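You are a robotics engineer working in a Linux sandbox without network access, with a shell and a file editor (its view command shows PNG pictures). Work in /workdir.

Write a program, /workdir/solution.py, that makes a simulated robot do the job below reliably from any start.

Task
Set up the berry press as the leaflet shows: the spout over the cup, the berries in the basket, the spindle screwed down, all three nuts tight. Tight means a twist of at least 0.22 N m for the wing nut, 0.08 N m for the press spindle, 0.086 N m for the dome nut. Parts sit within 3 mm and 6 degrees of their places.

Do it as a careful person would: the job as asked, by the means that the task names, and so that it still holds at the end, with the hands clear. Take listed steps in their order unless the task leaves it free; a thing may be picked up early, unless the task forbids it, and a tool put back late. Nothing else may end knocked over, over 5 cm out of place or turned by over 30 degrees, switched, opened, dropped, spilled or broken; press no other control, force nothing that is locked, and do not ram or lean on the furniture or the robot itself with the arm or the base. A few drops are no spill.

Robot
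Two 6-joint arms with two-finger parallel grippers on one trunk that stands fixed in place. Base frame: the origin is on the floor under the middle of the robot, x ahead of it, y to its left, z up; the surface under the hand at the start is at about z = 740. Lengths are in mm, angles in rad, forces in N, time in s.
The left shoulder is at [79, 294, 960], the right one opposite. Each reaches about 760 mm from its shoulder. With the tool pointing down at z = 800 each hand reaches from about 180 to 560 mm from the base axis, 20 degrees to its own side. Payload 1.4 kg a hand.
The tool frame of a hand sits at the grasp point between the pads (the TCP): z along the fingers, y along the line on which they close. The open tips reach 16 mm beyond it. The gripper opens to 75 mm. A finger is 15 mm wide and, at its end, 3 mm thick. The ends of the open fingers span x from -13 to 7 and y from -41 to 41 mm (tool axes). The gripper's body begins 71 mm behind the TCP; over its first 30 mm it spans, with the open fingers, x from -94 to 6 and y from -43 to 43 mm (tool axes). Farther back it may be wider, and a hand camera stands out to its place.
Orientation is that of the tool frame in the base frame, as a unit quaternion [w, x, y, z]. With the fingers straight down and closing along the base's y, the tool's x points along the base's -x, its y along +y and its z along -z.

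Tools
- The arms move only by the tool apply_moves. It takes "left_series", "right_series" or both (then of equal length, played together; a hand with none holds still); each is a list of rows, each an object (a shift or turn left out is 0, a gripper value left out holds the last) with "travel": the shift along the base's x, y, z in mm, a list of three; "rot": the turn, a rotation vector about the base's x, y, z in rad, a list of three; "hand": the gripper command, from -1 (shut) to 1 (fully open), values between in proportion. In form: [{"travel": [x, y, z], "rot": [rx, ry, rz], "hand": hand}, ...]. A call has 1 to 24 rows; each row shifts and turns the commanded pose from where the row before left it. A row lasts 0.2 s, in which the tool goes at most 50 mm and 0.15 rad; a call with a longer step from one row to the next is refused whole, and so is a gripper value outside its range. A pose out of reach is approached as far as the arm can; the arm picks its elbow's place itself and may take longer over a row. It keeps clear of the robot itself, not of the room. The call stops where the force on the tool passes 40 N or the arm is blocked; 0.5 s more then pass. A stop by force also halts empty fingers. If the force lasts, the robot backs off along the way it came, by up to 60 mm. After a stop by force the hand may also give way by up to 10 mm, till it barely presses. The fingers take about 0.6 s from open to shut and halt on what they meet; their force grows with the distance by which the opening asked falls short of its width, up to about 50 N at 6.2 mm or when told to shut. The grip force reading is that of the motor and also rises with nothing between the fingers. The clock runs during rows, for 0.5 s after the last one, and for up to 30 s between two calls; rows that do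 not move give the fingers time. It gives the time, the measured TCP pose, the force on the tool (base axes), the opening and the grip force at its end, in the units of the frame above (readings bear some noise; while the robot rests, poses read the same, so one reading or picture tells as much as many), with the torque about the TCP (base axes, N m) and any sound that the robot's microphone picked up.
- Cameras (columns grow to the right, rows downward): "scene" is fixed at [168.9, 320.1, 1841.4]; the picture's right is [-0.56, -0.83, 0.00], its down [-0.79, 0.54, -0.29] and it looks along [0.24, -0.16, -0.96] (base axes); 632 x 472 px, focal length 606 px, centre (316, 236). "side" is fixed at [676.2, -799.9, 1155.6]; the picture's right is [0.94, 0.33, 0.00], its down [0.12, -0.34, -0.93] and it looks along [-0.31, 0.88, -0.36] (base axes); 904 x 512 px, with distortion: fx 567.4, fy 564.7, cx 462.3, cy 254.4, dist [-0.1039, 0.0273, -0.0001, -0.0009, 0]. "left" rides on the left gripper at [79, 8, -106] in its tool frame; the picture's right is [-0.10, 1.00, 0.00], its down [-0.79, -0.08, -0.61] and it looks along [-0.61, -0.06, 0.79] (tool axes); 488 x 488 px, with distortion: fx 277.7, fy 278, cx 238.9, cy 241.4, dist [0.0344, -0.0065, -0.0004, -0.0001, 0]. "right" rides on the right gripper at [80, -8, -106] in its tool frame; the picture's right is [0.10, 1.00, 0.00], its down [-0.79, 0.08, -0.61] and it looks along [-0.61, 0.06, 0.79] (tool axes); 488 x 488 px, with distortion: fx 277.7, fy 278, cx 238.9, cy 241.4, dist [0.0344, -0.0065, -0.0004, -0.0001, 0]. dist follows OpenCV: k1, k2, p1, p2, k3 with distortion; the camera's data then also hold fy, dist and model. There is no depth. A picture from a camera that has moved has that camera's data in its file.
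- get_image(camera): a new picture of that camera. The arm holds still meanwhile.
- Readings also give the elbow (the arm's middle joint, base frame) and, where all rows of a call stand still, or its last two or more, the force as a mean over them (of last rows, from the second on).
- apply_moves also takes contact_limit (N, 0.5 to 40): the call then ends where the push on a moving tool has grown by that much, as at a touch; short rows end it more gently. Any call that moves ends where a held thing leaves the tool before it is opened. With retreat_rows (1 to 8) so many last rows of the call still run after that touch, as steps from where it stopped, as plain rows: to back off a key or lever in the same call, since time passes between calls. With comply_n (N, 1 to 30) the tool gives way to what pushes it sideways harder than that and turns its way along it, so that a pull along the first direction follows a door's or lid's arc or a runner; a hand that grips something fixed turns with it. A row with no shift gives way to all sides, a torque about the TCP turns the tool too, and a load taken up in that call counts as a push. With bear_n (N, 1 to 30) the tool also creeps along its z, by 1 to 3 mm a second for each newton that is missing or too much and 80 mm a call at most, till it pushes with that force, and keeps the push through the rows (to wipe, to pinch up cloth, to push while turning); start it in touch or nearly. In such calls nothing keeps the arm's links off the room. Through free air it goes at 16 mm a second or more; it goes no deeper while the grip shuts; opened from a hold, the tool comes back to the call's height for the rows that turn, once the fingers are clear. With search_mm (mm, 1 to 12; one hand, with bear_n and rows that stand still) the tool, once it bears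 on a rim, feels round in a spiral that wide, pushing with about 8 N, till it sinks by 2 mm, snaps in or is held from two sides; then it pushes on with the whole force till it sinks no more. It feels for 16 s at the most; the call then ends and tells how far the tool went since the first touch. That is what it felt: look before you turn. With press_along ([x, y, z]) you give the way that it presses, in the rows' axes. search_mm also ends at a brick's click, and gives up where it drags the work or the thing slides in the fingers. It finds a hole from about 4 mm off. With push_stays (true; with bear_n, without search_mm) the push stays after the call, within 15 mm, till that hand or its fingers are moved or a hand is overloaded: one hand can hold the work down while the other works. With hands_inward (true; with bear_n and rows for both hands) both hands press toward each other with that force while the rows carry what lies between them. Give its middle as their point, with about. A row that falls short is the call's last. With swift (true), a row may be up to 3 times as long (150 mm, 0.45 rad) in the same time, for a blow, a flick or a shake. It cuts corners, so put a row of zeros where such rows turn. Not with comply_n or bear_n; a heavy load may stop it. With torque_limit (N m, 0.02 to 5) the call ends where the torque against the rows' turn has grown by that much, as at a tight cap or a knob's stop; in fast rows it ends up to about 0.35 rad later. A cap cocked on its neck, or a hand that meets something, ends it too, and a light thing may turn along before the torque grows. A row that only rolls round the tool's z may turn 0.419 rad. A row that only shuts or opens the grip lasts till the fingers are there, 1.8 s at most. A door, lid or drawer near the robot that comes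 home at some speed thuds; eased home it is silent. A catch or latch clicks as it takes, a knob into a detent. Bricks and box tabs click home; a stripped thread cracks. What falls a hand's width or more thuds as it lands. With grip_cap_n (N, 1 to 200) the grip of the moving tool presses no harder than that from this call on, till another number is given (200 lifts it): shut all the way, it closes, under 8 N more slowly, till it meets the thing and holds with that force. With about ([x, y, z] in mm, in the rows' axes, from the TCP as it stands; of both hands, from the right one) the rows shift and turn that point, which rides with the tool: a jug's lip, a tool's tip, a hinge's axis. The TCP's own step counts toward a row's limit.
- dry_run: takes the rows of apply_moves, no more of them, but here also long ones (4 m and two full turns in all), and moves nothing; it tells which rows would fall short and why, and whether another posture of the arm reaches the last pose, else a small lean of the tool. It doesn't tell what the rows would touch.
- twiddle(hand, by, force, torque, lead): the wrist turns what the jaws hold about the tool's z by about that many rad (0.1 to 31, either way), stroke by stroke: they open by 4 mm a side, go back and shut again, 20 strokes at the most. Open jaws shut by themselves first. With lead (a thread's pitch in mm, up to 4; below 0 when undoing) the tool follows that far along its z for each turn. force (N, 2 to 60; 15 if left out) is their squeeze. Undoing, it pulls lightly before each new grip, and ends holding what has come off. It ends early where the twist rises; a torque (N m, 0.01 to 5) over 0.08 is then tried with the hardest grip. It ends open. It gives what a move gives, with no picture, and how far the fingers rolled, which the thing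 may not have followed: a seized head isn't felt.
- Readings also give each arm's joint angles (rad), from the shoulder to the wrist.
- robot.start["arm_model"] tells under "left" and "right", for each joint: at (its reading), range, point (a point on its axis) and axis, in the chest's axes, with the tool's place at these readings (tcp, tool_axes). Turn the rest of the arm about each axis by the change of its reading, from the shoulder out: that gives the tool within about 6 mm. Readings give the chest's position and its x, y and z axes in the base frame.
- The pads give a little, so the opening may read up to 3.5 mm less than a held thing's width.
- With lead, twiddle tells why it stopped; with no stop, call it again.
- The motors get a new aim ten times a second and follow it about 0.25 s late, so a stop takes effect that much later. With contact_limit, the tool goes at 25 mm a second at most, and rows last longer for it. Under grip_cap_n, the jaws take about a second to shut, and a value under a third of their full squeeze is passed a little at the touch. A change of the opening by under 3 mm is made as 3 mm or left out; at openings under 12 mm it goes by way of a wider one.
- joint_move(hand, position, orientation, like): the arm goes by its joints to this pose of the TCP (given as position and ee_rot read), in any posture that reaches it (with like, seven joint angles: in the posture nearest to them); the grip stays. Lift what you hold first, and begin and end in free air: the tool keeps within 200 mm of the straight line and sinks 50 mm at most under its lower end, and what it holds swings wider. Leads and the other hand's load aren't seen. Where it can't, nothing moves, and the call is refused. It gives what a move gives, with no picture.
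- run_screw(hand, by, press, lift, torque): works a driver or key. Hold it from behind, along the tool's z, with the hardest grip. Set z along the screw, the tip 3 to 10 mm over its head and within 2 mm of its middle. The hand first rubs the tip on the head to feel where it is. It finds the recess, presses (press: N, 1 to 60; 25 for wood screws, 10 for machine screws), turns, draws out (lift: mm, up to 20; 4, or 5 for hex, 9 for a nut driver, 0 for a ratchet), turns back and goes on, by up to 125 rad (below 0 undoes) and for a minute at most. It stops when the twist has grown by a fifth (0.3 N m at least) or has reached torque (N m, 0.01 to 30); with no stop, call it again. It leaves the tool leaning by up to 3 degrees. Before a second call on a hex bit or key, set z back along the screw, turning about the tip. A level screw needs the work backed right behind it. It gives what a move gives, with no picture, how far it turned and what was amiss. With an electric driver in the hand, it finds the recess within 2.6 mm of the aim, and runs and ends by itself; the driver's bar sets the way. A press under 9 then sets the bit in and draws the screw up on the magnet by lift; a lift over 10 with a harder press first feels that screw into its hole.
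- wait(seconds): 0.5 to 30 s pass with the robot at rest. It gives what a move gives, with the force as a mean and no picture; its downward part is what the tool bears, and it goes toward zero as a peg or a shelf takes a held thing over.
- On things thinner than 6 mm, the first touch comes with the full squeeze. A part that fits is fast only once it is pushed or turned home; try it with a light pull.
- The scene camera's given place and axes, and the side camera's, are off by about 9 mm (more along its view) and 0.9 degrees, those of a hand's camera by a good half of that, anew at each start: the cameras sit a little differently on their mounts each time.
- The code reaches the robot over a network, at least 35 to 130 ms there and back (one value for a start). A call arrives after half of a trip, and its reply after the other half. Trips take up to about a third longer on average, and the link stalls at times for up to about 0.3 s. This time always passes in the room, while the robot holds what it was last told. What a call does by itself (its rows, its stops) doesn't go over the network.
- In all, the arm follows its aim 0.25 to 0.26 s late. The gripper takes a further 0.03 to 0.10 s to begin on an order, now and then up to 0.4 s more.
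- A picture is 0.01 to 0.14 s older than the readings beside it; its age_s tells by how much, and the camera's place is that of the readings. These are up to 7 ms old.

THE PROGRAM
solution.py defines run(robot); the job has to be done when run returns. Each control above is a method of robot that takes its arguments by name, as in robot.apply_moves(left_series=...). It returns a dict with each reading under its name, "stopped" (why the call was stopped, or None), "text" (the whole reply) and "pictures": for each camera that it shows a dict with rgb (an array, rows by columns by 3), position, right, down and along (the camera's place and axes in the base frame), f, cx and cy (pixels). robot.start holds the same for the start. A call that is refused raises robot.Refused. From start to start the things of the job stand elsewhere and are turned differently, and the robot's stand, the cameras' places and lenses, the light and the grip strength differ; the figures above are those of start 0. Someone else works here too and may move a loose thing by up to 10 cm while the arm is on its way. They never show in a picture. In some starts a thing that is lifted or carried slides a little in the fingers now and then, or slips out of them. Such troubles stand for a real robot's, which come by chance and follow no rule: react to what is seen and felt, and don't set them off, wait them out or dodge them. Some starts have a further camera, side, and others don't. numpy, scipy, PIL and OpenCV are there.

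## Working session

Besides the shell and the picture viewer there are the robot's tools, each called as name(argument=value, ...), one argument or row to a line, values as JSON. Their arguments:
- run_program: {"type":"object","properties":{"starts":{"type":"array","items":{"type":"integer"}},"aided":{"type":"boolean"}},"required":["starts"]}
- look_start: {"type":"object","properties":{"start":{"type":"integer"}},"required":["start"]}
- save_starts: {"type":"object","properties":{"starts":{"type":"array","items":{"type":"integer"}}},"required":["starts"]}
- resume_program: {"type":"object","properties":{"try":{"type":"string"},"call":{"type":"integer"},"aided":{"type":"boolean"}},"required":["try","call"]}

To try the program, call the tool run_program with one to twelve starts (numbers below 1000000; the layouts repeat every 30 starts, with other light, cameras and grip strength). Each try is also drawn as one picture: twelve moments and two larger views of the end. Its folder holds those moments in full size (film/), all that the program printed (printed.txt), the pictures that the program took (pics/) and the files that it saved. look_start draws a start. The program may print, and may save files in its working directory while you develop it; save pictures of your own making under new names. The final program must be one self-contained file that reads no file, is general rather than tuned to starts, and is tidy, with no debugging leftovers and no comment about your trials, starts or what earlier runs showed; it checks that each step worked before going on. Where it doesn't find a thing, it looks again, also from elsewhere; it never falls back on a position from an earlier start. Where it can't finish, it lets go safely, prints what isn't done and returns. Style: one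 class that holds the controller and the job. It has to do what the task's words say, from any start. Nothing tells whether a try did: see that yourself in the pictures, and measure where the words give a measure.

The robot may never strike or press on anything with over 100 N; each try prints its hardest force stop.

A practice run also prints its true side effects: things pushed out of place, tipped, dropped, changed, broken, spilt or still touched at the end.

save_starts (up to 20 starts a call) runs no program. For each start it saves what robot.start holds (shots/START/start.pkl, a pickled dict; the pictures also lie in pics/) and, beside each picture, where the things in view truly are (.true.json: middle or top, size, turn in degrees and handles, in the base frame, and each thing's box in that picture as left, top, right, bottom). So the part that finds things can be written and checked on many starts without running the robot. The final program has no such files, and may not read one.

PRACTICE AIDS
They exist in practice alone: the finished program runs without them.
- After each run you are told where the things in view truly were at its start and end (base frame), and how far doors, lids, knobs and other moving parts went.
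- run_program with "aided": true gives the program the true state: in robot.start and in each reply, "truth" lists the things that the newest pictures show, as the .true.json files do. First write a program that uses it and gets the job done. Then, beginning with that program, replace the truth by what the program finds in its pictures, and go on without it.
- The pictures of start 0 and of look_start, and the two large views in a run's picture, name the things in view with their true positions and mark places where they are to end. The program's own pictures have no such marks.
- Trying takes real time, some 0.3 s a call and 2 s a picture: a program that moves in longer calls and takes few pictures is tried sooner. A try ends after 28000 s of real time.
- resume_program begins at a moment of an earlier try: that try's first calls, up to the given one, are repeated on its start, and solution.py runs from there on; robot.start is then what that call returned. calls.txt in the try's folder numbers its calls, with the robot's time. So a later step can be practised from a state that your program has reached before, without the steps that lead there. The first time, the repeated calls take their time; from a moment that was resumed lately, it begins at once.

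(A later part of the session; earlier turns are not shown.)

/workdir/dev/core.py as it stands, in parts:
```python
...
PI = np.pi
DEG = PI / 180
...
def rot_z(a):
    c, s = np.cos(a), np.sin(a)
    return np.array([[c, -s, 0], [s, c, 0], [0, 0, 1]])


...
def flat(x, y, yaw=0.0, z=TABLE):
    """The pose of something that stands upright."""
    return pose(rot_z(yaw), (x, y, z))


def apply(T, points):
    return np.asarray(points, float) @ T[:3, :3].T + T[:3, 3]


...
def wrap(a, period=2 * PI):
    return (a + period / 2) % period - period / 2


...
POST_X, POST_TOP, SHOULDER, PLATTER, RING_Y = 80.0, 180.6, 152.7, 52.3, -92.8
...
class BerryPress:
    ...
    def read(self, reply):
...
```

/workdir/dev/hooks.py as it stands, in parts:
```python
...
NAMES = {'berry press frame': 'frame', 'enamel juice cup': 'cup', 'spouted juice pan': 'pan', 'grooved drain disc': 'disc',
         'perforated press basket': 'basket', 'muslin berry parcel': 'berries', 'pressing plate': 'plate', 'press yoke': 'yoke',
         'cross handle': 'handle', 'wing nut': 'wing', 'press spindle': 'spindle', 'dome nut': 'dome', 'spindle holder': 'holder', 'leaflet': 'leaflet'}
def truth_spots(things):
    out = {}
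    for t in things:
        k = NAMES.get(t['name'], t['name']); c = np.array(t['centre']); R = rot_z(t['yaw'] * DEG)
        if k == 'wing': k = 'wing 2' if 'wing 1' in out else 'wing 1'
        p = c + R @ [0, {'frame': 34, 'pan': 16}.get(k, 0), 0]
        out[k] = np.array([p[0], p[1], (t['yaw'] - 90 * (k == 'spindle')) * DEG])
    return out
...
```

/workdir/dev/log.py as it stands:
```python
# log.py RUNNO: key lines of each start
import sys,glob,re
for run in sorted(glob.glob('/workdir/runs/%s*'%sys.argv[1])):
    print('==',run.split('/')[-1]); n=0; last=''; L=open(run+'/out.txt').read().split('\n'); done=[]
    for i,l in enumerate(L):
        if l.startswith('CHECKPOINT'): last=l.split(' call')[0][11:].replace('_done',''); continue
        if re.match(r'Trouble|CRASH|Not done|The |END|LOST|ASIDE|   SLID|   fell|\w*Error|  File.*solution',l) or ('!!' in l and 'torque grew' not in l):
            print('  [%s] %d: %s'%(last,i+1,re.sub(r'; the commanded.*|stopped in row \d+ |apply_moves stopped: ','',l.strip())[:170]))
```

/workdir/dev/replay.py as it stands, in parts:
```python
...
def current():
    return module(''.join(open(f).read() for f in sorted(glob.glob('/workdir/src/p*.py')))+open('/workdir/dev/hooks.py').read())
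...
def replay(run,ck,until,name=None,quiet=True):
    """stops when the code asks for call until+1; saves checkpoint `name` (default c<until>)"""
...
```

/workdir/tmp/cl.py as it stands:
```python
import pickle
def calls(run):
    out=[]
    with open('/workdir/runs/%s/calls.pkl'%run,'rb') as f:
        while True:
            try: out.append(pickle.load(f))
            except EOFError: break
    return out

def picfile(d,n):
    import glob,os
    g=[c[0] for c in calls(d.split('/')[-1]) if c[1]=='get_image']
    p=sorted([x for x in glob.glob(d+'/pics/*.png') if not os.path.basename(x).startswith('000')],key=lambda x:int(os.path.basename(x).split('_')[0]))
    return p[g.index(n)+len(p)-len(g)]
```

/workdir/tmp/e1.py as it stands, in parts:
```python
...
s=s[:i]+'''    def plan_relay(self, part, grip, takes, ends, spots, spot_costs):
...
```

run_program(
  starts=[126,127,128,129,130,131,132,133,134,144,145,155],
  aided=true,
)

```text
start 126: the program ran to its end; ended at 1378 s after 702 calls; force stops 0; side effects: none; picture: runs/052_start126/film.png
truly, at the start (base frame, mm): berry press frame middle [540.0, 31.0, 830.0], turned -15.0 degrees; enamel juice cup middle [501.0, 231.0, 757.0], turned -162.0 degrees; spouted juice pan middle [604.0, 267.0, 750.0], turned 0.0 degrees; grooved drain disc middle [630.0, 474.0, 745.0], turned 134.0 degrees; perforated press basket middle [368.0, 237.0, 774.0], turned 177.0 degrees; muslin berry parcel middle [396.0, 445.0, 761.0], turned -106.0 degrees; pressing plate middle [360.0, 128.0, 756.0], turned -177.0 degrees; press yoke middle [590.0, -251.0, 750.0], turned 90.0 degrees; cross handle middle [507.0, -271.0, 745.0], turned -170.0 degrees; wing nut middle [473.0, -461.0, 750.0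], turned 138.0 degrees; wing nut middle [400.0, -217.0, 750.0], turned -62.0 degrees; press spindle middle [346.0, 4.0, 751.0], turned 176.0 degrees; dome nut middle [337.0, -101.0, 750.0], turned 64.0 degrees; spindle holder middle [495.0, -160.0, 753.0], turned -90.0 degrees
truly, at the end (base frame, mm): berry press frame middle [387.0, 180.0, 830.0], turned -20.0 degrees; enamel juice cup middle [368.0, 124.0, 769.0], turned -128.0 degrees; spouted juice pan middle [394.0, 197.0, 802.0], turned -20.0 degrees; grooved drain disc middle [400.0, 211.0, 801.0], turned 27.0 degrees; perforated press basket middle [400.0, 211.0, 830.0], turned 127.0 degrees; muslin berry parcel middle [397.0, 212.0, 827.0], turned -172.0 degrees; pressing plate middle [399.0, 211.0, 864.0], turned 164.0 degrees; press yoke middle [400.0, 212.0, 902.0], turned 160.0 degrees; cross handle middle [400.0, 212.0, 943.0], turned -112.0 degrees; wing nut middle [324.0, 240.0, 918.0], turned -115.0 degrees; wing nut middle [474.0, 184.0, 918.0], turned -26.0 degrees; press spindle middle [400.0, 212.0, 918.0], turned -94.0 degrees; dome nut middle [400.0, 212.0, 958.0], turned 40.0 degrees

start 127: the program ran to its end; ended at 1179 s after 594 calls; force stops 0; side effects: none; picture: runs/052_start127/film.png
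truly, at the start (base frame, mm): berry press frame middle [472.0, 69.0, 830.0], turned 31.0 degrees; enamel juice cup middle [309.0, 309.0, 757.0], turned 147.0 degrees; spouted juice pan middle [433.0, 310.0, 750.0], turned 11.0 degrees; grooved drain disc middle [367.0, 475.0, 745.0], turned 99.0 degrees; perforated press basket middle [507.0, 547.0, 774.0], turned -111.0 degrees; muslin berry parcel middle [451.0, 437.0, 761.0], turned -104.0 degrees; pressing plate middle [346.0, -134.0, 756.0], turned -158.0 degrees; press yoke middle [666.0, -239.0, 750.0], turned 175.0 degrees; cross handle middle [435.0, -438.0, 745.0], turned 77.0 degrees; wing nut middle [296.0, 103.0, 750.0], turned 156.0 degrees; wing nut middle [336.0, -295.0, 750.0], turned 86.0 degrees; press spindle middle [715.0, -57.0, 751.0], turned 52.0 degrees; dome nut middle [238.0, -348.0, 750.0], turned -20.0 degrees; spindle holder middle [445.0, -110.0, 753.0], turned -90.0 degrees; leaflet middle [724.0, 301.0, 873.0], turned -89.0 degrees
truly, at the end (base frame, mm): berry press frame middle [449.0, 109.0, 830.0], turned 57.0 degrees; enamel juice cup middle [498.0, 76.0, 769.0], turned 83.0 degrees; spouted juice pan middle [434.0, 119.0, 802.0], turned 58.0 degrees; grooved drain disc middle [420.0, 128.0, 801.0], turned 52.0 degrees; perforated press basket middle [420.0, 128.0, 830.0], turned -85.0 degrees; muslin berry parcel middle [418.0, 129.0, 827.0], turned -121.0 degrees; pressing plate middle [419.0, 127.0, 864.0], turned -101.0 degrees; press yoke middle [419.0, 128.0, 902.0], turned -123.0 degrees; cross handle middle [419.0, 127.0, 943.0], turned 145.0 degrees; wing nut middle [463.0, 195.0, 918.0], turned 156.0 degrees; wing nut middle [377.0, 60.0, 918.0], turned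 37.0 degrees; press spindle middle [419.0, 128.0, 918.0], turned -138.0 degrees; dome nut middle [419.0, 128.0, 958.0], turned 53.0 degrees

start 128: the program ran to its end; ended at 1465 s after 705 calls; force stops 0; side effects: none; picture: runs/052_start128/film.png
truly, at the start (base frame, mm): berry press frame middle [475.0, 14.0, 830.0], turned 23.0 degrees; enamel juice cup middle [382.0, 490.0, 757.0], turned 131.0 degrees; spouted juice pan middle [545.0, 244.0, 750.0], turned 7.0 degrees; grooved drain disc middle [421.0, 352.0, 745.0], turned -113.0 degrees; perforated press basket middle [664.0, 281.0, 774.0], turned 107.0 degrees; muslin berry parcel middle [544.0, 444.0, 761.0], turned -114.0 degrees; pressing plate middle [440.0, -248.0, 756.0], turned 106.0 degrees; press yoke middle [760.0, -146.0, 750.0], turned -12.0 degrees; cross handle middle [544.0, -427.0, 745.0], turned -89.0 degrees; wing nut middle [631.0, -299.0, 750.0], turned 3.0 degrees; wing nut middle [476.0, -309.0, 750.0], turned -179.0 degrees; press spindle middle [681.0, 39.0, 751.0], turned -27.0 degrees; dome nut middle [345.0, -275.0, 750.0], turned -15.0 degrees; spindle holder middle [545.0, -160.0, 753.0], turned -90.0 degrees
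truly, at the end (base frame, mm): berry press frame middle [444.0, 88.0, 830.0], turned 65.0 degrees; enamel juice cup middle [498.0, 61.0, 769.0], turned 78.0 degrees; spouted juice pan middle [429.0, 96.0, 802.0], turned 68.0 degrees; grooved drain disc middle [414.0, 102.0, 801.0], turned -142.0 degrees; perforated press basket middle [415.0, 102.0, 830.0], turned 85.0 degrees; muslin berry parcel middle [414.0, 105.0, 827.0], turned -122.0 degrees; pressing plate middle [414.0, 101.0, 864.0], turned -172.0 degrees; press yoke middle [414.0, 102.0, 902.0], turned 66.0 degrees; cross handle middle [413.0, 102.0, 943.0], turned -25.0 degrees; wing nut middle [380.0, 29.0, 918.0], turned 46.0 degrees; wing nut middle [446.0, 174.0, 918.0], turned -150.0 degrees; press spindle middle [414.0, 102.0, 918.0], turned 75.0 degrees; dome nut middle [414.0, 102.0, 958.0], turned 35.0 degrees

start 129: the program ran to its end; ended at 1188 s after 613 calls; force stops 0; side effects: none; picture: runs/052_start129/film.png
truly, at the start (base frame, mm): berry press frame middle [485.0, 87.0, 830.0], turned 174.0 degrees; enamel juice cup middle [349.0, 381.0, 757.0], turned -53.0 degrees; spouted juice pan middle [499.0, 321.0, 750.0], turned 27.0 degrees; grooved drain disc middle [315.0, 181.0, 745.0], turned -18.0 degrees; perforated press basket middle [347.0, 484.0, 774.0], turned -12.0 degrees; muslin berry parcel middle [505.0, 504.0, 761.0], turned -88.0 degrees; pressing plate middle [717.0, -59.0, 756.0], turned -99.0 degrees; press yoke middle [588.0, -315.0, 750.0], turned 59.0 degrees; cross handle middle [460.0, -289.0, 745.0], turned -5.0 degrees; wing nut middle [350.0, -60.0, 750.0], turned -79.0 degrees; wing nut middle [354.0, -251.0, 750.0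], turned 165.0 degrees; press spindle middle [400.0, -99.0, 751.0], turned 159.0 degrees; dome nut middle [350.0, -169.0, 750.0], turned -107.0 degrees; spindle holder middle [495.0, -110.0, 753.0], turned -90.0 degrees
truly, at the end (base frame, mm): berry press frame middle [400.0, 180.0, 830.0], turned 121.0 degrees; enamel juice cup middle [451.0, 210.0, 769.0], turned -158.0 degrees; spouted juice pan middle [384.0, 171.0, 802.0], turned 123.0 degrees; perforated press basket middle [370.0, 161.0, 830.0], turned -101.0 degrees; muslin berry parcel middle [372.0, 162.0, 827.0], turned 152.0 degrees; pressing plate middle [370.0, 161.0, 864.0], turned -113.0 degrees; press yoke middle [371.0, 163.0, 902.0], turned -58.0 degrees; cross handle middle [372.0, 163.0, 943.0], turned 30.0 degrees; wing nut middle [330.0, 231.0, 918.0], turned -18.0 degrees; wing nut middle [413.0, 94.0, 918.0], turned -139.0 degrees; press spindle middle [371.0, 163.0, 918.0], turned -95.0 degrees; dome nut middle [371.0, 163.0, 958.0], turned -135.0 degrees

start 130: the program ran to its end; ended at 2026 s after 1011 calls; force stops 0; side effects: none; picture: runs/052_start130/film.png
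truly, at the start (base frame, mm): berry press frame middle [644.0, -134.0, 830.0], turned 24.0 degrees; enamel juice cup middle [254.0, 367.0, 757.0], turned -26.0 degrees; spouted juice pan middle [422.0, 198.0, 750.0], turned -72.0 degrees; grooved drain disc middle [275.0, 199.0, 745.0], turned 22.0 degrees; perforated press basket middle [477.0, 416.0, 774.0], turned 72.0 degrees; muslin berry parcel middle [396.0, 388.0, 761.0], turned -103.0 degrees; pressing plate middle [329.0, 46.0, 756.0], turned -161.0 degrees; press yoke middle [442.0, -395.0, 750.0], turned -173.0 degrees; cross handle middle [449.0, -242.0, 745.0], turned 173.0 degrees; wing nut middle [315.0, -255.0, 750.0], turned -130.0 degrees; wing nut middle [271.0, -318.0, 750.0], turned 97.0 degrees; press spindle middle [423.0, -16.0, 751.0], turned 66.0 degrees; dome nut middle [273.0, -129.0, 750.0], turned 167.0 degrees; spindle holder middle [445.0, -110.0, 753.0], turned -90.0 degrees
truly, at the end (base frame, mm): berry press frame middle [461.0, -288.0, 830.0], turned 78.0 degrees; enamel juice cup middle [517.0, -300.0, 769.0], turned 138.0 degrees; spouted juice pan middle [442.0, -285.0, 802.0], turned 80.0 degrees; grooved drain disc middle [426.0, -282.0, 801.0], turned -40.0 degrees; perforated press basket middle [426.0, -283.0, 830.0], turned -76.0 degrees; muslin berry parcel middle [424.0, -284.0, 827.0], turned 140.0 degrees; pressing plate middle [425.0, -283.0, 864.0], turned 148.0 degrees; press yoke middle [427.0, -282.0, 902.0], turned 79.0 degrees; cross handle middle [427.0, -282.0, 943.0], turned 165.0 degrees; wing nut middle [444.0, -203.0, 918.0], turned -167.0 degrees; wing nut middle [411.0, -359.0, 918.0], turned 162.0 degrees; press spindle middle [427.0, -282.0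, 918.0], turned -73.0 degrees; dome nut middle [427.0, -282.0, 958.0], turned 49.0 degrees

start 131: the program ran to its end; ended at 1396 s after 691 calls; force stops 0; side effects: none; picture: runs/052_start131/film.png
truly, at the start (base frame, mm): berry press frame middle [502.0, -55.0, 830.0], turned -91.0 degrees; enamel juice cup middle [341.0, 160.0, 757.0], turned -144.0 degrees; spouted juice pan middle [511.0, 223.0, 750.0], turned 153.0 degrees; grooved drain disc middle [332.0, 30.0, 745.0], turned -132.0 degrees; perforated press basket middle [561.0, 380.0, 774.0], turned -38.0 degrees; muslin berry parcel middle [413.0, 377.0, 761.0], turned -64.0 degrees; pressing plate middle [652.0, -345.0, 756.0], turned 131.0 degrees; press yoke middle [708.0, -124.0, 750.0], turned -38.0 degrees; cross handle middle [400.0, -273.0, 745.0], turned -3.0 degrees; wing nut middle [302.0, -157.0, 750.0], turned -87.0 degrees; wing nut middle [359.0, -459.0, 750.0], turned -145.0 degrees; press spindle middle [344.0, -76.0, 751.0], turned 143.0 degrees; dome nut middle [472.0, -383.0, 750.0], turned 87.0 degrees; spindle holder middle [495.0, -210.0, 753.0], turned -90.0 degrees
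truly, at the end (base frame, mm): berry press frame middle [357.0, 162.0, 830.0], turned -43.0 degrees; enamel juice cup middle [318.0, 118.0, 769.0], turned -65.0 degrees; spouted juice pan middle [370.0, 174.0, 802.0], turned -44.0 degrees; grooved drain disc middle [381.0, 185.0, 801.0], turned -118.0 degrees; perforated press basket middle [381.0, 184.0, 830.0], turned -23.0 degrees; muslin berry parcel middle [378.0, 184.0, 827.0], turned -2.0 degrees; pressing plate middle [382.0, 184.0, 864.0], turned -153.0 degrees; press yoke middle [381.0, 187.0, 902.0], turned -43.0 degrees; cross handle middle [381.0, 186.0, 943.0], turned 46.0 degrees; wing nut middle [438.0, 132.0, 918.0], turned -35.0 degrees; wing nut middle [322.0, 242.0, 918.0], turned -120.0 degrees; press spindle middle [381.0, 187.0, 918.0], turned -178.0 degrees; dome nut middle [381.0, 187.0, 958.0], turned 118.0 degrees

start 132: the program ran to its end; ended at 1435 s after 736 calls; force stops 0; side effects: none; picture: runs/052_start132/film.png
truly, at the start (base frame, mm): berry press frame middle [560.0, 46.0, 830.0], turned -95.0 degrees; enamel juice cup middle [496.0, 508.0, 757.0], turned -28.0 degrees; spouted juice pan middle [567.0, 281.0, 750.0], turned -119.0 degrees; grooved drain disc middle [337.0, 87.0, 745.0], turned 105.0 degrees; perforated press basket middle [592.0, 511.0, 774.0], turned 135.0 degrees; muslin berry parcel middle [419.0, 379.0, 761.0], turned -92.0 degrees; pressing plate middle [504.0, -310.0, 756.0], turned 87.0 degrees; press yoke middle [706.0, -267.0, 750.0], turned 137.0 degrees; cross handle middle [411.0, -157.0, 745.0], turned 59.0 degrees; wing nut middle [373.0, -13.0, 750.0], turned -25.0 degrees; wing nut middle [572.0, -321.0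, 750.0], turned -13.0 degrees; press spindle middle [407.0, 139.0, 751.0], turned -160.0 degrees; dome nut middle [339.0, -350.0, 750.0], turned -113.0 degrees; spindle holder middle [545.0, -110.0, 753.0], turned -90.0 degrees
truly, at the end (base frame, mm): berry press frame middle [375.0, 325.0, 830.0], turned -63.0 degrees; enamel juice cup middle [324.0, 296.0, 769.0], turned -10.0 degrees; spouted juice pan middle [393.0, 332.0, 802.0], turned -59.0 degrees; grooved drain disc middle [406.0, 340.0, 801.0], turned 146.0 degrees; perforated press basket middle [406.0, 340.0, 830.0], turned 147.0 degrees; muslin berry parcel middle [404.0, 339.0, 827.0], turned -98.0 degrees; pressing plate middle [406.0, 340.0, 864.0], turned 168.0 degrees; press yoke middle [404.0, 341.0, 902.0], turned 117.0 degrees; cross handle middle [405.0, 341.0, 943.0], turned 115.0 degrees; wing nut middle [442.0, 269.0, 918.0], turned -9.0 degrees; wing nut middle [369.0, 411.0, 918.0], turned 6.0 degrees; press spindle middle [404.0, 341.0, 918.0], turned 179.0 degrees; dome nut middle [404.0, 341.0, 958.0], turned -60.0 degrees

start 133: the program ran to its end; ended at 1510 s after 746 calls; force stops 0; side effects: none; picture: runs/052_start133/film.png
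truly, at the start (base frame, mm): berry press frame middle [542.0, 44.0, 830.0], turned 90.0 degrees; enamel juice cup middle [352.0, -85.0, 757.0], turned 10.0 degrees; spouted juice pan middle [453.0, 240.0, 750.0], turned -103.0 degrees; grooved drain disc middle [341.0, 122.0, 745.0], turned 131.0 degrees; perforated press basket middle [581.0, 295.0, 774.0], turned -169.0 degrees; muslin berry parcel middle [420.0, 447.0, 761.0], turned -70.0 degrees; pressing plate middle [417.0, -369.0, 756.0], turned -139.0 degrees; press yoke middle [641.0, -321.0, 750.0], turned 2.0 degrees; cross handle middle [689.0, -181.0, 745.0], turned -164.0 degrees; wing nut middle [508.0, -243.0, 750.0], turned -92.0 degrees; wing nut middle [405.0, 6.0, 750.0], turned 122.0 degrees; press spindle middle [346.0, -277.0, 751.0], turned -178.0 degrees; dome nut middle [302.0, -199.0, 750.0], turned 121.0 degrees; spindle holder middle [495.0, -160.0, 753.0], turned -90.0 degrees
truly, at the end (base frame, mm): berry press frame middle [461.0, 159.0, 830.0], turned 69.0 degrees; enamel juice cup middle [518.0, 138.0, 769.0], turned 50.0 degrees; spouted juice pan middle [444.0, 164.0, 802.0], turned 69.0 degrees; grooved drain disc middle [429.0, 169.0, 801.0], turned 125.0 degrees; perforated press basket middle [429.0, 168.0, 830.0], turned 106.0 degrees; pressing plate middle [428.0, 168.0, 864.0], turned -146.0 degrees; press yoke middle [430.0, 171.0, 902.0], turned 70.0 degrees; cross handle middle [429.0, 170.0, 943.0], turned -112.0 degrees; wing nut middle [401.0, 96.0, 918.0], turned -130.0 degrees; wing nut middle [458.0, 246.0, 918.0], turned 167.0 degrees; press spindle middle [430.0, 171.0, 918.0], turned -96.0 degrees; dome nut middle [430.0, 171.0, 958.0], turned 98.0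 degrees

start 134: the program ran to its end; ended at 1322 s after 683 calls; force stops 0; side effects: none; picture: runs/052_start134/film.png
truly, at the start (base frame, mm): berry press frame middle [529.0, 124.0, 830.0], turned -94.0 degrees; enamel juice cup middle [505.0, 563.0, 757.0], turned -126.0 degrees; spouted juice pan middle [582.0, 352.0, 750.0], turned -153.0 degrees; grooved drain disc middle [386.0, 389.0, 745.0], turned 142.0 degrees; perforated press basket middle [661.0, 482.0, 774.0], turned -92.0 degrees; muslin berry parcel middle [397.0, 488.0, 761.0], turned -122.0 degrees; pressing plate middle [373.0, 128.0, 756.0], turned -123.0 degrees; press yoke middle [693.0, -44.0, 750.0], turned 12.0 degrees; cross handle middle [701.0, -198.0, 745.0], turned -38.0 degrees; wing nut middle [430.0, -284.0, 750.0], turned -47.0 degrees; wing nut middle [359.0, -145.0, 750.0], turned 98.0 degrees; press spindle middle [594.0, -212.0, 751.0], turned -105.0 degrees; dome nut middle [463.0, -144.0, 750.0], turned 161.0 degrees; spindle holder middle [545.0, -60.0, 753.0], turned -90.0 degrees
truly, at the end (base frame, mm): berry press frame middle [402.0, 302.0, 830.0], turned -42.0 degrees; enamel juice cup middle [364.0, 258.0, 769.0], turned -108.0 degrees; spouted juice pan middle [415.0, 315.0, 802.0], turned -44.0 degrees; grooved drain disc middle [426.0, 326.0, 801.0], turned 171.0 degrees; perforated press basket middle [427.0, 325.0, 830.0], turned -131.0 degrees; muslin berry parcel middle [423.0, 324.0, 827.0], turned -129.0 degrees; pressing plate middle [426.0, 326.0, 864.0], turned -62.0 degrees; press yoke middle [426.0, 327.0, 902.0], turned -42.0 degrees; cross handle middle [426.0, 327.0, 943.0], turned 46.0 degrees; wing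 nut middle [366.0, 381.0, 918.0], turned 12.0 degrees; wing nut middle [484.0, 273.0, 918.0], turned 162.0 degrees; press spindle middle [426.0, 327.0, 918.0], turned -148.0 degrees; dome nut middle [426.0, 327.0, 958.0], turned 150.0 degrees

start 144: the program ran to its end; ended at 1252 s after 660 calls; force stops 0; side effects: none; picture: runs/052_start144/film.png
truly, at the start (base frame, mm): berry press frame middle [559.0, 107.0, 830.0], turned -177.0 degrees; enamel juice cup middle [458.0, 274.0, 757.0], turned -135.0 degrees; spouted juice pan middle [600.0, 317.0, 750.0], turned -149.0 degrees; grooved drain disc middle [381.0, 319.0, 745.0], turned 87.0 degrees; perforated press basket middle [618.0, 569.0, 774.0], turned -107.0 degrees; muslin berry parcel middle [411.0, 452.0, 761.0], turned -96.0 degrees; pressing plate middle [351.0, 35.0, 756.0], turned 177.0 degrees; press yoke middle [685.0, -326.0, 750.0], turned 115.0 degrees; cross handle middle [424.0, -173.0, 745.0], turned 163.0 degrees; wing nut middle [357.0, 153.0, 750.0], turned -31.0 degrees; wing nut middle [386.0, -277.0, 750.0], turned 170.0 degrees; press spindle middle [417.0, -49.0, 751.0], turned 92.0 degrees; dome nut middle [427.0, -341.0, 750.0], turned -55.0 degrees; spindle holder middle [545.0, -110.0, 753.0], turned -90.0 degrees
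truly, at the end (base frame, mm): berry press frame middle [449.0, 300.0, 830.0], turned 107.0 degrees; enamel juice cup middle [506.0, 316.0, 769.0], turned 67.0 degrees; spouted juice pan middle [432.0, 294.0, 802.0], turned 108.0 degrees; grooved drain disc middle [417.0, 289.0, 801.0], turned -30.0 degrees; perforated press basket middle [417.0, 288.0, 830.0], turned 72.0 degrees; muslin berry parcel middle [418.0, 291.0, 827.0], turned 116.0 degrees; pressing plate middle [417.0, 289.0, 864.0], turned 104.0 degrees; press yoke middle [416.0, 289.0, 902.0], turned 107.0 degrees; cross handle middle [416.0, 289.0, 943.0], turned -165.0 degrees; wing nut middle [393.0, 366.0, 918.0], turned -8.0 degrees; wing nut middle [441.0, 214.0, 918.0], turned -139.0 degrees; press spindle middle [416.0, 289.0, 918.0], turned -163.0 degrees; dome nut middle [416.0, 289.0, 958.0], turned -24.0 degrees

start 145: the program ran to its end; ended at 1390 s after 723 calls; force stops 0; side effects: none; picture: runs/052_start145/film.png
truly, at the start (base frame, mm): berry press frame middle [576.0, 84.0, 830.0], turned 155.0 degrees; enamel juice cup middle [273.0, 316.0, 757.0], turned -144.0 degrees; spouted juice pan middle [381.0, 469.0, 750.0], turned 15.0 degrees; grooved drain disc middle [262.0, 458.0, 745.0], turned -108.0 degrees; perforated press basket middle [461.0, 322.0, 774.0], turned -138.0 degrees; muslin berry parcel middle [430.0, 591.0, 761.0], turned -91.0 degrees; pressing plate middle [277.0, -230.0, 756.0], turned -20.0 degrees; press yoke middle [526.0, -187.0, 750.0], turned -9.0 degrees; cross handle middle [359.0, 160.0, 745.0], turned 131.0 degrees; wing nut middle [375.0, -83.0, 750.0], turned 127.0 degrees; wing nut middle [233.0, 229.0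, 750.0], turned -100.0 degrees; press spindle middle [202.0, 124.0, 751.0], turned -172.0 degrees; dome nut middle [246.0, -8.0, 750.0], turned 12.0 degrees; spindle holder middle [395.0, 40.0, 753.0], turned -90.0 degrees; leaflet middle [660.0, 466.0, 873.0], turned -91.0 degrees
truly, at the end (base frame, mm): berry press frame middle [394.0, 223.0, 830.0], turned 130.0 degrees; enamel juice cup middle [439.0, 262.0, 769.0], turned 149.0 degrees; spouted juice pan middle [379.0, 212.0, 802.0], turned 130.0 degrees; grooved drain disc middle [366.0, 202.0, 801.0], turned -71.0 degrees; perforated press basket middle [366.0, 201.0, 830.0], turned 170.0 degrees; muslin berry parcel middle [365.0, 202.0, 827.0], turned -144.0 degrees; pressing plate middle [366.0, 201.0, 864.0], turned 66.0 degrees; press yoke middle [367.0, 201.0, 902.0], turned -50.0 degrees; cross handle middle [367.0, 201.0, 943.0], turned 128.0 degrees; wing nut middle [316.0, 262.0, 918.0], turned 168.0 degrees; wing nut middle [419.0, 140.0, 918.0], turned -24.0 degrees; press spindle middle [367.0, 201.0, 918.0], turned 159.0 degrees; dome nut middle [367.0, 201.0, 958.0], turned -14.0 degrees

start 155: the program ran to its end; ended at 1095 s after 461 calls; force stops 0; side effects: none; picture: runs/052_start155/film.png
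truly, at the start (base frame, mm): berry press frame middle [396.0, 73.0, 830.0], turned 22.0 degrees; enamel juice cup middle [252.0, 350.0, 757.0], turned -45.0 degrees; spouted juice pan middle [386.0, 298.0, 750.0], turned -99.0 degrees; grooved drain disc middle [209.0, 75.0, 745.0], turned -50.0 degrees; perforated press basket middle [449.0, 420.0, 774.0], turned 164.0 degrees; muslin berry parcel middle [398.0, 511.0, 761.0], turned -61.0 degrees; pressing plate middle [218.0, -265.0, 756.0], turned -132.0 degrees; press yoke middle [642.0, -202.0, 750.0], turned 20.0 degrees; cross handle middle [284.0, -158.0, 745.0], turned 113.0 degrees; wing nut middle [616.0, -68.0, 750.0], turned 72.0 degrees; wing nut middle [301.0, -400.0, 750.0], turned 69.0 degrees; press spindle middle [208.0, -16.0, 751.0], turned 133.0 degrees; dome nut middle [381.0, -276.0, 750.0], turned 105.0 degrees; spindle holder middle [395.0, -110.0, 753.0], turned -90.0 degrees
truly, at the end (base frame, mm): berry press frame middle [448.0, 92.0, 830.0], turned 14.0 degrees; enamel juice cup middle [461.0, 35.0, 769.0], turned 159.0 degrees; spouted juice pan middle [444.0, 110.0, 802.0], turned 14.0 degrees; grooved drain disc middle [440.0, 126.0, 801.0], turned 174.0 degrees; perforated press basket middle [410.0, 373.0, 770.0], turned 139.0 degrees; muslin berry parcel middle [398.0, 511.0, 761.0], turned -61.0 degrees; pressing plate middle [218.0, -265.0, 756.0], turned -132.0 degrees; press yoke middle [642.0, -202.0, 750.0], turned 20.0 degrees; cross handle middle [284.0, -158.0, 745.0], turned 113.0 degrees; wing nut middle [616.0, -68.0, 750.0], turned 72.0 degrees; wing nut middle [301.0, -400.0, 750.0], turned 69.0 degrees; press spindle middle [208.0, -16.0, 751.0], turned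 133.0 degrees; dome nut middle [381.0, -276.0, 750.0], turned 105.0 degrees
```

```bash
cd /workdir; python3 dev/log.py 052
```

```text
== 052_start126
  [survey] 94: SLID [  0.4  -12.02   0.57   0.57  -1.57   0.  ]
  [survey] 120: SLID [-0.1   2.42  5.71  4.38 -1.82 -0.1 ]
  [survey] 151: Trouble: the cup does not go in
  [survey] 154: SLID [-8.21  8.25 -3.72  2.22  4.16 -0.22]
  [dome] 688: The press is set up.
  [dome] 689: END t 1377.7 cpu 126.098399588 calls 702
== 052_start127
  [wing 2] 471: SLID [ 1.57  0.99 -3.04 -1.16 -0.3  -0.02]
  [dome] 606: The press is set up.
  [dome] 607: END t 1178.9 cpu 130.179093468 calls 594
== 052_start128
  [cup] 117: SLID [ 0.85  1.21  0.62  0.06 -2.19  0.05]
  [wing 2] 466: Trouble: the fingers missed the spindle
  [wing 2] 487: !! call 420 (right hand): the held thing left the tool
  [wing 2] 488: Trouble: the right arm was stopped: (right hand): the held thing left the tool
  [wing 2] 489: LOST spindle [548.15  -5.79 806.98]
  [wing 2] 515: SLID [ 11.35  16.71  -6.08  15.11 -10.58  -0.  ]
  [wing 2] 566: SLID [-1.95 -2.78 -6.13 -2.74  1.61  0.03]
  [wing 2] 598: Trouble: the spindle does not go in
  [dome] 749: The press is set up.
  [dome] 750: END t 1464.5 cpu 165.146392988 calls 705
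== 052_start129
  [dome] 600: The press is set up.
  [dome] 601: END t 1187.7 cpu 121.595081899 calls 613
== 052_start130
  [survey] 92: ASIDE yoke right [ 320. -150.  740.]
  [survey] 103: ASIDE handle right [290. -30. 740.]
  [survey] 188: SLID [-3.81  1.12  7.94  0.78 -0.5   0.  ]
  [survey] 259: Trouble: the cup does not go in
  [pan] 348: SLID [ 6.51  0.72 -7.65  0.21 -0.31  0.  ]
  [basket] 435: SLID [-2.36 -0.55  7.13  0.72 -0.79 -0.  ]
  [basket] 450: Trouble: the fingers do not let go of the berries
  [basket] 451: LOST berries [ 433.97 -268.59  855.21]
  [plate] 591: Trouble: the yoke does not go in
  [plate] 699: Trouble: the yoke does not go in
  [wing 2] 873: !! call 813 (right hand): the held thing left the tool
  [wing 2] 874: Trouble: the right arm was stopped: (right hand): the held thing left the tool
  [wing 2] 875: LOST spindle [469.01  15.54 781.22]
  [dome] 1064: The press is set up.
  [dome] 1065: END t 2026.5 cpu 302.283939963 calls 1011
== 052_start131
  [cup] 136: SLID [-4.59 -2.18 -4.39 -0.1   2.3  -0.02]
  [cup] 155: Trouble: the pan does not sit right
  [handle] 647: SLID [ 1.44  7.06 -5.2  -1.57  0.68  0.02]
  [dome] 707: The press is set up.
  [dome] 708: END t 1396.1 cpu 153.916358682 calls 691
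== 052_start132
  [pan] 158: ASIDE berries left [530. 480. 740.]
  [wing 2] 567: SLID [ 3.71  0.96 -2.93  0.28  0.23 -0.  ]
  [dome] 727: The press is set up.
  [dome] 728: END t 1434.8 cpu 158.471595837 calls 736
== 052_start133
  [berries] 241: SLID [ 5.85  5.57  0.06 -0.2   0.03 -0.  ]
  [plate] 355: SLID [ 0.42  0.55  1.1   2.05 -1.27 -0.13]
  [plate] 418: Trouble: the yoke does not go in
  [dome] 766: The press is set up.
  [dome] 767: END t 1510.4 cpu 175.315768196 calls 746
== 052_start134
  [disc] 186: !! call 96 (left hand): the held thing left the tool
  [disc] 187: Trouble: the left arm was stopped: (left hand): the held thing left the tool
  [disc] 188: LOST basket [675.34 481.58 816.53]
  [disc] 223: SLID [-0.36  2.61 -7.61  2.03  0.17 -0.  ]
  [wing 2] 582: SLID [ 3.32  0.69 -2.11  0.35 -1.35  0.  ]
  [dome] 732: The press is set up.
  [dome] 733: END t 1321.7 cpu 168.76042273 calls 683
== 052_start144
  [dome] 651: The press is set up.
  [dome] 652: END t 1251.6 cpu 130.86967367 calls 660
== 052_start145
  [survey] 90: ASIDE basket left [290.  60. 740.]
  [survey] 101: ASIDE handle left [ 260. -120.  740.]
  [cup] 210: !! call 176 (left hand): the held thing left the tool
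  [cup] 211: Trouble: the left arm was stopped: (left hand): the held thing left the tool
  [cup] 212: LOST pan [403.24 472.79 808.21]
  [pan] 270: Trouble: the left arm was stopped: out of reach
  [berries] 364: SLID [ 4.59  0.57 -3.17 -0.11 -0.89  0.  ]
  [wing 2] 560: Trouble: the right arm was stopped: out of reach
  [wing 2] 572: SLID [  2.21  -7.24 -17.28 -12.12  -0.95   0.07]
  [wing 2] 585: SLID [ 5.95 -1.01 -2.19 -0.51 -2.48  0.01]
  [dome] 735: The press is set up.
  [dome] 736: END t 1390.2 cpu 201.389245466 calls 723
== 052_start155
  [cup] 133: SLID [ 1.79  1.35  0.42 -0.82 -1.91  0.02]
  [pan] 161: Trouble: the disc is not where it was
  [pan] 188: Trouble: the disc is not where it was
  [pan] 216: Trouble: the left arm was stopped: out of reach
  [disc] 250: !! call 144 (left hand): the held thing left the tool
  [disc] 251: Trouble: the left arm was stopped: (left hand): the held thing left the tool
  [disc] 252: LOST basket [453.61 420.18 809.  ]
  [disc] 347: Trouble: the basket is not found
  [disc] 462: Trouble: the basket is not found
  [disc] 582: Trouble: the basket is not found
  [disc] 659: Trouble: the basket is not found
  [disc] 751: Trouble: the basket is not found
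  [disc] 832: Trouble: the basket is not found
  [disc] 956: Trouble: the basket is not found
  [disc] 957: Not done: basket, berries, plate, yoke, wing 1, wing 2, spindle, handle, dome (8 tries failed).
  [disc] 958: END t 1095.1 cpu 372.255653055 calls 461
```

```bash
cd /workdir && grep -H -A2 "!!.*held thing left" runs/0[45]*/out.txt | grep -v Trouble | cut -c1-150; ls -d runs/04[6-9]* runs/05[02]* | wc -l; cat tmp/t65.py; python3 tmp/t65.py 052_start155 138 147
```

```text
runs/048_start89/out.txt:   !! call 305 apply_moves stopped: stopped in row 3 (left hand): the held thing left the tool; the commanded pose is now the
runs/048_start89/out.txt-LOST yoke [507.89 -41.4  797.27]
--
runs/049_start108/out.txt:   !! call 165 apply_moves stopped: stopped in row 6 (right hand): the held thing left the tool; the commanded pose is now t
runs/049_start108/out.txt-   !! call 165 ['heard: thud']
--
runs/049_start110/out.txt:   !! call 223 apply_moves stopped: stopped in row 8 (left hand): the held thing left the tool; the commanded pose is now th
runs/049_start110/out.txt-   !! call 223 ['heard: thud']
--
runs/050_start122/out.txt:   !! call 78 apply_moves stopped: stopped in row 4 (left hand): the held thing left the tool; the commanded pose is now the
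runs/050_start122/out.txt-LOST pan [472.09 326.9  780.2 ]
--
runs/052_start128/out.txt:   !! call 420 apply_moves stopped: stopped in row 5 (right hand): the held thing left the tool; the commanded pose is now t
runs/052_start128/out.txt-LOST spindle [548.15  -5.79 806.98]
--
runs/052_start130/out.txt:   !! call 813 apply_moves stopped: stopped in row 4 (right hand): the held thing left the tool; the commanded pose is now t
runs/052_start130/out.txt-LOST spindle [469.01  15.54 781.22]
--
runs/052_start134/out.txt:   !! call 96 apply_moves stopped: stopped in row 5 (left hand): the held thing left the tool; the commanded pose is now the
runs/052_start134/out.txt-LOST basket [675.34 481.58 816.53]
--
runs/052_start145/out.txt:   !! call 176 apply_moves stopped: stopped in row 5 (left hand): the held thing left the tool; the commanded pose is now th
runs/052_start145/out.txt-LOST pan [403.24 472.79 808.21]
--
runs/052_start155/out.txt:   !! call 144 apply_moves stopped: stopped in row 5 (left hand): the held thing left the tool; the commanded pose is now th
runs/052_start155/out.txt-LOST basket [453.61 420.18 809.  ]
64
exec(open('/workdir/tmp/cl.py').read())
import numpy as np,sys
np.set_printoptions(precision=2,suppress=True,linewidth=200)
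run=sys.argv[1]; C={c[0]:c for c in calls(run)}
for i in range(int(sys.argv[2]),int(sys.argv[3])+1):
    _,k,kw,r=C[i]; s=[x for x in kw if x.endswith('_series')]
    side=s[0][:-7] if s else kw.get('hand') or kw.get('camera')
    if k=='get_image': print(i,k,side); continue
    tr=np.sum([row['travel'] for row in kw[s[0]]],0) if s else kw.get('position')
    print(i,k[:5],side,len(kw[s[0]]) if s else '',np.round(tr,1),'t',r.get('time_s'),r.get(side+'_position'),np.delete(r.get(side+'_joint angles'),2),'gap',r.get(side+'_finger_gap'),r.get(side+'_contact_force'),r.get(side+'_moment'),(r.get('stopped') or '')[:70])
138 get_image left
139 apply left 19 [  3.  291.1 -22.9] t 310.2 [446.2, 420.0, 845.5] [-0.3   0.54  1.66  0.69  1.56 -0.01] gap 74.8 [1.0, 1.1, 1.2] [-0.03, 0.02, -0.05] 
140 get_image left
141 apply left 10 [ -2.2  -1.7 -52.3] t 313.0 [444.7, 418.3, 791.9] [-0.3   0.64  1.75  0.52  1.56 -0.02] gap 74.8 [0.2, 0.5, 0.5] [-0.04, 0.05, 0.04] 
142 apply left 2 [2.4 1.7 5.7] t 314.8 [444.6, 418.7, 792.0] [-0.3   0.64  1.75  0.52  1.56 -0.02] gap 59.2 [-0.1, -0.7, 0.3] [-0.01, -0.04, 0.01] 
143 apply left 4 [ 5.5  2.1 36.6] t 316.2 [443.9, 418.9, 816.4] [-0.3   0.59  1.71  0.61  1.56 -0.02] gap 59.2 [2.7, 0.2, -2.5] [0.01, -0.03, 0.0] 
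144 apply left 14 [ -12.  -295.8   37.7] t 318.0 [455.5, 377.1, 898.6] [-0.2   0.49  1.52  0.9   1.59  0.08] gap 43.2 [-0.1, 0.9, -1.2] [0.0, -0.04, -0.02] stopped in row 5 (left hand): the held thing left the tool; the comman
145 joint left  [455.5 377.1 898.6] t 318.8 [455.6, 376.8, 898.7] [-0.19  0.49  1.52  0.9   1.59  0.08] gap 27.2 [3.2, -0.2, 1.1] [-0.01, 0.07, -0.01] 
146 apply left 3 [-10.9  42.8 -44.7] t 319.9 [445.9, 421.0, 862.3] [-0.3   0.52  1.63  0.75  1.56 -0.02] gap 0.0 [-3.0, -0.2, -0.1] [0.0, 0.02, -0.01] 
147 joint left  [445.9 421.  862.3] t 320.7 [445.5, 420.8, 861.3] [-0.3   0.52  1.63  0.75  1.56 -0.02] gap 0.0 [-1.1, 0.3, 0.9] [0.01, -0.02, -0.02] 
```

View /workdir/runs/052_start155/film.png

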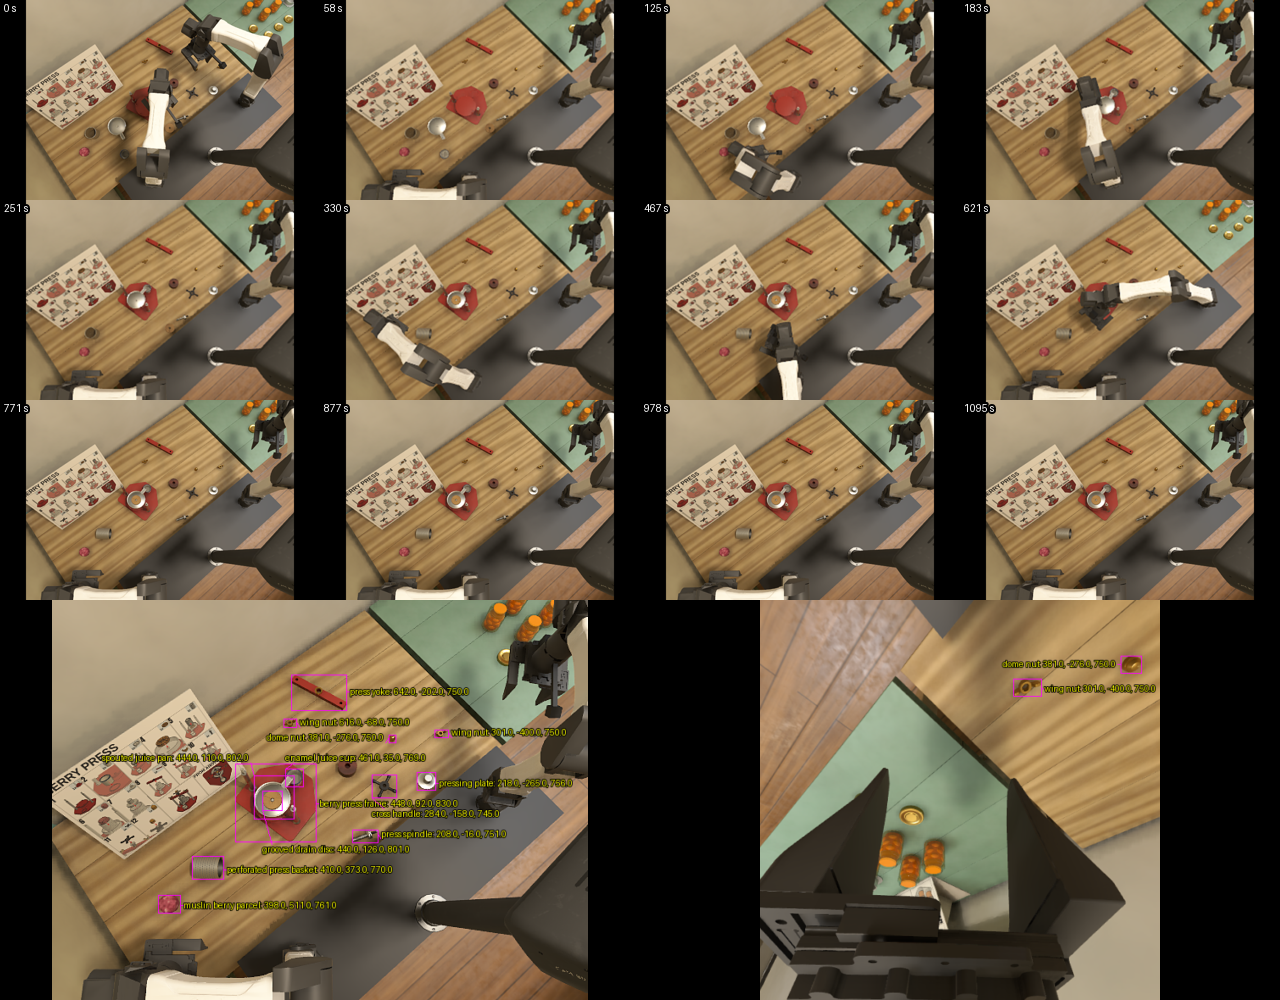

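```bash
cd /workdir && cat > dev/ends.py <<'EOF'
# ends.py RUNPATTERN...: final true offsets from the frame's axis (aided runs)
exec(open('/workdir/dev/replay.py').read())
M=current(); globals().update({k:v for k,v in M.items() if k not in ('Fake','Refused','__name__')})
def rel(truth):
    F=[t for t in truth if NAMES.get(t['name'])=='frame']
    if not F: return {}
    F=F[0]; back=inv(flat(*truth_spots([F])['frame'])); out={}
    for t in truth:
        k=NAMES.get(t['name']); p=np.array(t['centre'],float)
        if k=='pan': p=p+rot_z(t['yaw']*DEG)@(0,16,0)
        p=apply(back,p)
        if k=='cup': p[1]-=RING_Y
        if k in ('cup','pan','disc','basket','berries','plate','yoke','spindle') and norm(p[:2])<15: out[k]=(p,wrap((t['yaw']-F['yaw'])*DEG,PI if k=='yoke' else 2*PI)/DEG)
    return out
if __name__=='__main__':
  for pat in sys.argv[1:]:
    for d in sorted(glob.glob('/workdir/runs/%s*'%pat)):
        if 'The press is set up' not in open(d+'/out.txt').read(): continue
        last={}
        for c in calls(d.split('/')[-1]):
            if c[3].get('truth'): last.update(rel(c[3]['truth']))
        print(d.split('/')[-1],' '.join('%s(%4.1f %4.1f)%s'%(k[:3],*last[k][0][:2],'%+4.1f'%last[k][1] if k=='pan' else '') for k in ('cup','pan','disc','basket','berries','plate','yoke') if k in last))
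EOF
python3 dev/ends.py 049 050 052; python3 - <<'EOF'
exec(open('/workdir/tmp/cl.py').read())
print([c for c in calls('052_start131') if c[3].get('truth')][-1][3]['truth'][:3])
EOF
```

```text
049_start102 cup( 2.1  0.1) pan( 1.0 -0.3)-1.0 dis( 1.4 -0.1) bas( 2.1 -0.8) ber(-0.0 -2.9) pla( 3.5 -0.8) yok(-0.7 -0.8)
049_start103 cup( 1.2 -0.4) pan(-0.8 -0.0)-1.0 dis(-1.5  0.1) bas(-2.4 -0.2) ber(-0.0  1.8) pla(-2.8  0.7) yok( 0.8  0.0)
049_start105 cup( 1.2 -1.4) pan(-0.8  0.0)+0.0 dis(-1.4  0.6) bas(-0.8  1.5) ber(-0.2 -1.2) pla( 0.0  1.0) yok(-1.4  0.6)
049_start106 cup(-1.5 -0.8) pan(-0.2 -0.3)-1.0 dis( 0.5  0.1) bas( 1.1  0.8) ber( 4.1 -1.8) pla( 1.1  0.8) yok(-0.2 -0.7)
049_start107 cup(-0.1 -0.2) pan(-1.0 -0.6)+1.0 dis(-0.6 -0.9) bas(-0.1 -1.8) ber(-2.3  0.5) pla(-1.0 -2.2) yok( 0.3 -0.5)
049_start109 cup(-0.9  1.5) pan(-1.0 -0.3)+0.0 dis(-1.3  0.2) bas(-1.6 -0.8) ber(-0.1  0.9) pla(-1.6 -0.8) yok( 0.8  0.7)
049_start110 cup( 1.5 -0.4) pan( 0.4 -0.8)-1.0 dis( 1.1 -0.2) bas( 1.9 -0.8) ber(-0.9 -1.2) pla( 2.7 -1.4) yok(-0.9 -1.2)
049_start112 cup(-2.3 -0.3) pan( 0.4 -0.9)-1.0 dis( 0.8 -1.1) bas( 1.8 -1.5) ber( 0.7 -4.3) pla( 1.4 -2.4) yok(-1.0 -0.4)
049_start113 cup(-1.4 -0.5) pan( 0.1  0.0)+0.0 dis( 0.5  0.7) bas( 0.5  0.7) ber( 2.7  0.4) pla( 1.3  0.1) yok(-0.7 -1.0)
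050_start116 cup(-2.6 -1.2) pan(-0.8 -0.3)-1.0 dis(-1.6 -0.8) bas(-2.5 -0.6) ber(-1.3  0.2) pla(-2.5 -0.6) yok(-1.3  0.2)
050_start117 cup(-2.1  0.5) pan(-0.5  0.2)+0.0 dis(-1.2  0.5) bas(-0.4 -0.6) ber(-0.9  2.5) pla(-1.3 -0.5) yok( 0.8  0.2)
050_start118 cup(-0.6 -1.7) pan( 0.9 -0.8)+0.0 dis( 1.1 -1.6) bas( 2.1 -1.5) ber( 1.3 -3.6) pla( 2.2 -2.5) yok(-0.2  0.2)
050_start119 cup( 0.6 -1.4) pan( 0.1 -1.2)+1.0 dis(-0.2 -0.8) bas(-0.2 -0.8) ber(-0.9 -2.0) pla( 0.8 -0.5) yok(-0.4  0.2)
050_start120 cup( 1.7  0.1) pan( 0.7 -0.3)-1.0 dis( 1.5 -0.7) bas( 1.5 -0.7) ber( 0.2 -2.2) pla( 1.5 -0.7) yok( 0.1  0.7)
050_start121 cup(-0.2 -1.7) pan( 0.2  0.0)-1.0 dis(-0.2 -1.6) bas(-0.2 -1.6) ber(-2.1 -4.1) pla(-0.4 -2.9) yok( 0.9  0.4)
050_start122 cup( 0.3 -0.2) pan(-0.3 -0.7)+0.0 dis( 0.6 -0.3) bas( 0.6 -0.3) ber(-2.4 -0.8) pla( 0.6 -0.3) yok(-0.6  0.5)
050_start123 cup(-2.0  0.6) pan(-1.2 -0.0)+1.0 dis(-1.8 -0.0) bas(-2.8 -0.1) ber(-3.9  1.8) pla(-3.7 -1.1) yok( 0.2  1.1)
050_start124 cup( 2.0  0.9) pan( 1.2  1.2)+1.0 dis( 1.6  1.4) bas( 2.3  0.8) ber( 1.7 -1.4) pla( 1.6  0.0) yok(-0.5  0.7)
052_start126 cup( 1.3 -0.3) pan( 0.8  0.4)+0.0 dis( 1.6 -0.4) bas( 1.6 -0.4) ber(-1.5 -0.5) pla( 0.7 -0.8) yok( 1.3  0.5)
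052_start127 cup(-1.0 -0.3) pan(-0.1  0.0)+1.0 dis( 0.1  0.7) bas( 0.1  0.7) ber(-0.1  2.9) pla(-1.2  1.0) yok(-0.4  1.5)
052_start128 cup(-1.6 -1.6) pan( 0.1 -1.0)+3.0 dis( 0.0 -0.9) bas( 0.4 -1.8) ber( 2.7  0.4) pla(-0.9 -1.3) yok( 0.0 -0.9)
052_start129 cup(-0.6 -0.4) pan(-0.0  0.3)+2.0 dis(-1.4  0.6) bas(-0.8  1.5) ber(-1.0 -0.7) pla(-0.8  1.5) yok( 0.4 -0.4)
052_start130 cup(-0.1  1.5) pan(-1.6  1.2)+2.0 dis(-1.4  1.5) bas(-2.4  1.3) ber(-3.8  3.0) pla(-2.6  2.3) yok(-1.2  0.5)
052_start131 cup( 1.5  0.0) pan( 1.6 -0.4)-1.0 dis( 1.9 -0.8) bas( 2.5 -1.5) ber( 0.4 -3.6) pla( 3.3 -0.9) yok( 0.5  0.7)
052_start132 cup( 2.7  0.2) pan( 0.8  1.2)+4.0 dis( 0.7  0.4) bas( 0.7  0.4) ber( 0.7 -1.8) pla( 0.7  0.4) yok(-1.1 -0.9)
052_start133 cup( 0.8 -1.9) pan(-1.4 -0.3)+0.0 dis(-2.1 -0.5) bas(-3.1 -0.9) ber(-1.3  3.0) pla(-3.4  0.0) yok( 0.1 -0.8)
052_start134 cup( 1.2  0.7) pan( 1.5  0.3)-2.0 dis( 1.8 -0.1) bas( 3.2 -0.2) ber( 0.9 -3.6) pla( 1.8 -0.1) yok( 1.1  0.6)
052_start144 cup(-1.4 -0.4) pan(-1.0  0.0)+1.0 dis(-1.2 -0.2) bas(-2.1  0.1) ber( 0.5 -1.7) pla(-1.2 -0.2) yok(-0.9  0.8)
052_start145 cup( 1.0 -0.7) pan( 1.2  0.6)+0.0 dis( 1.9  0.9) bas( 1.1  1.6) ber( 2.6  1.7) pla( 1.1  1.6) yok( 0.5  0.8)
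[{'name': 'berry press frame', 'centre': [357.0, 162.0, 830.0], 'size': [210.0, 188.0, 181.0], 'yaw': -43.0, 'tilt': 0, 'foot_top_z': [740.0, 921.0]}, {'name': 'enamel juice cup', 'centre': [318.0, 118.0, 769.0], 'size': [48.0, 46.0, 34.0], 'yaw': -65.0, 'tilt': 0, 'foot_top_z': [752.0, 786.0]}, {'name': 'spouted juice pan', 'centre': [370.0, 174.0, 802.0], 'size': [100.0, 132.0, 20.0], 'yaw': -44.0, 'tilt': 0, 'foot_top_z': [792.0, 812.0]}]
```

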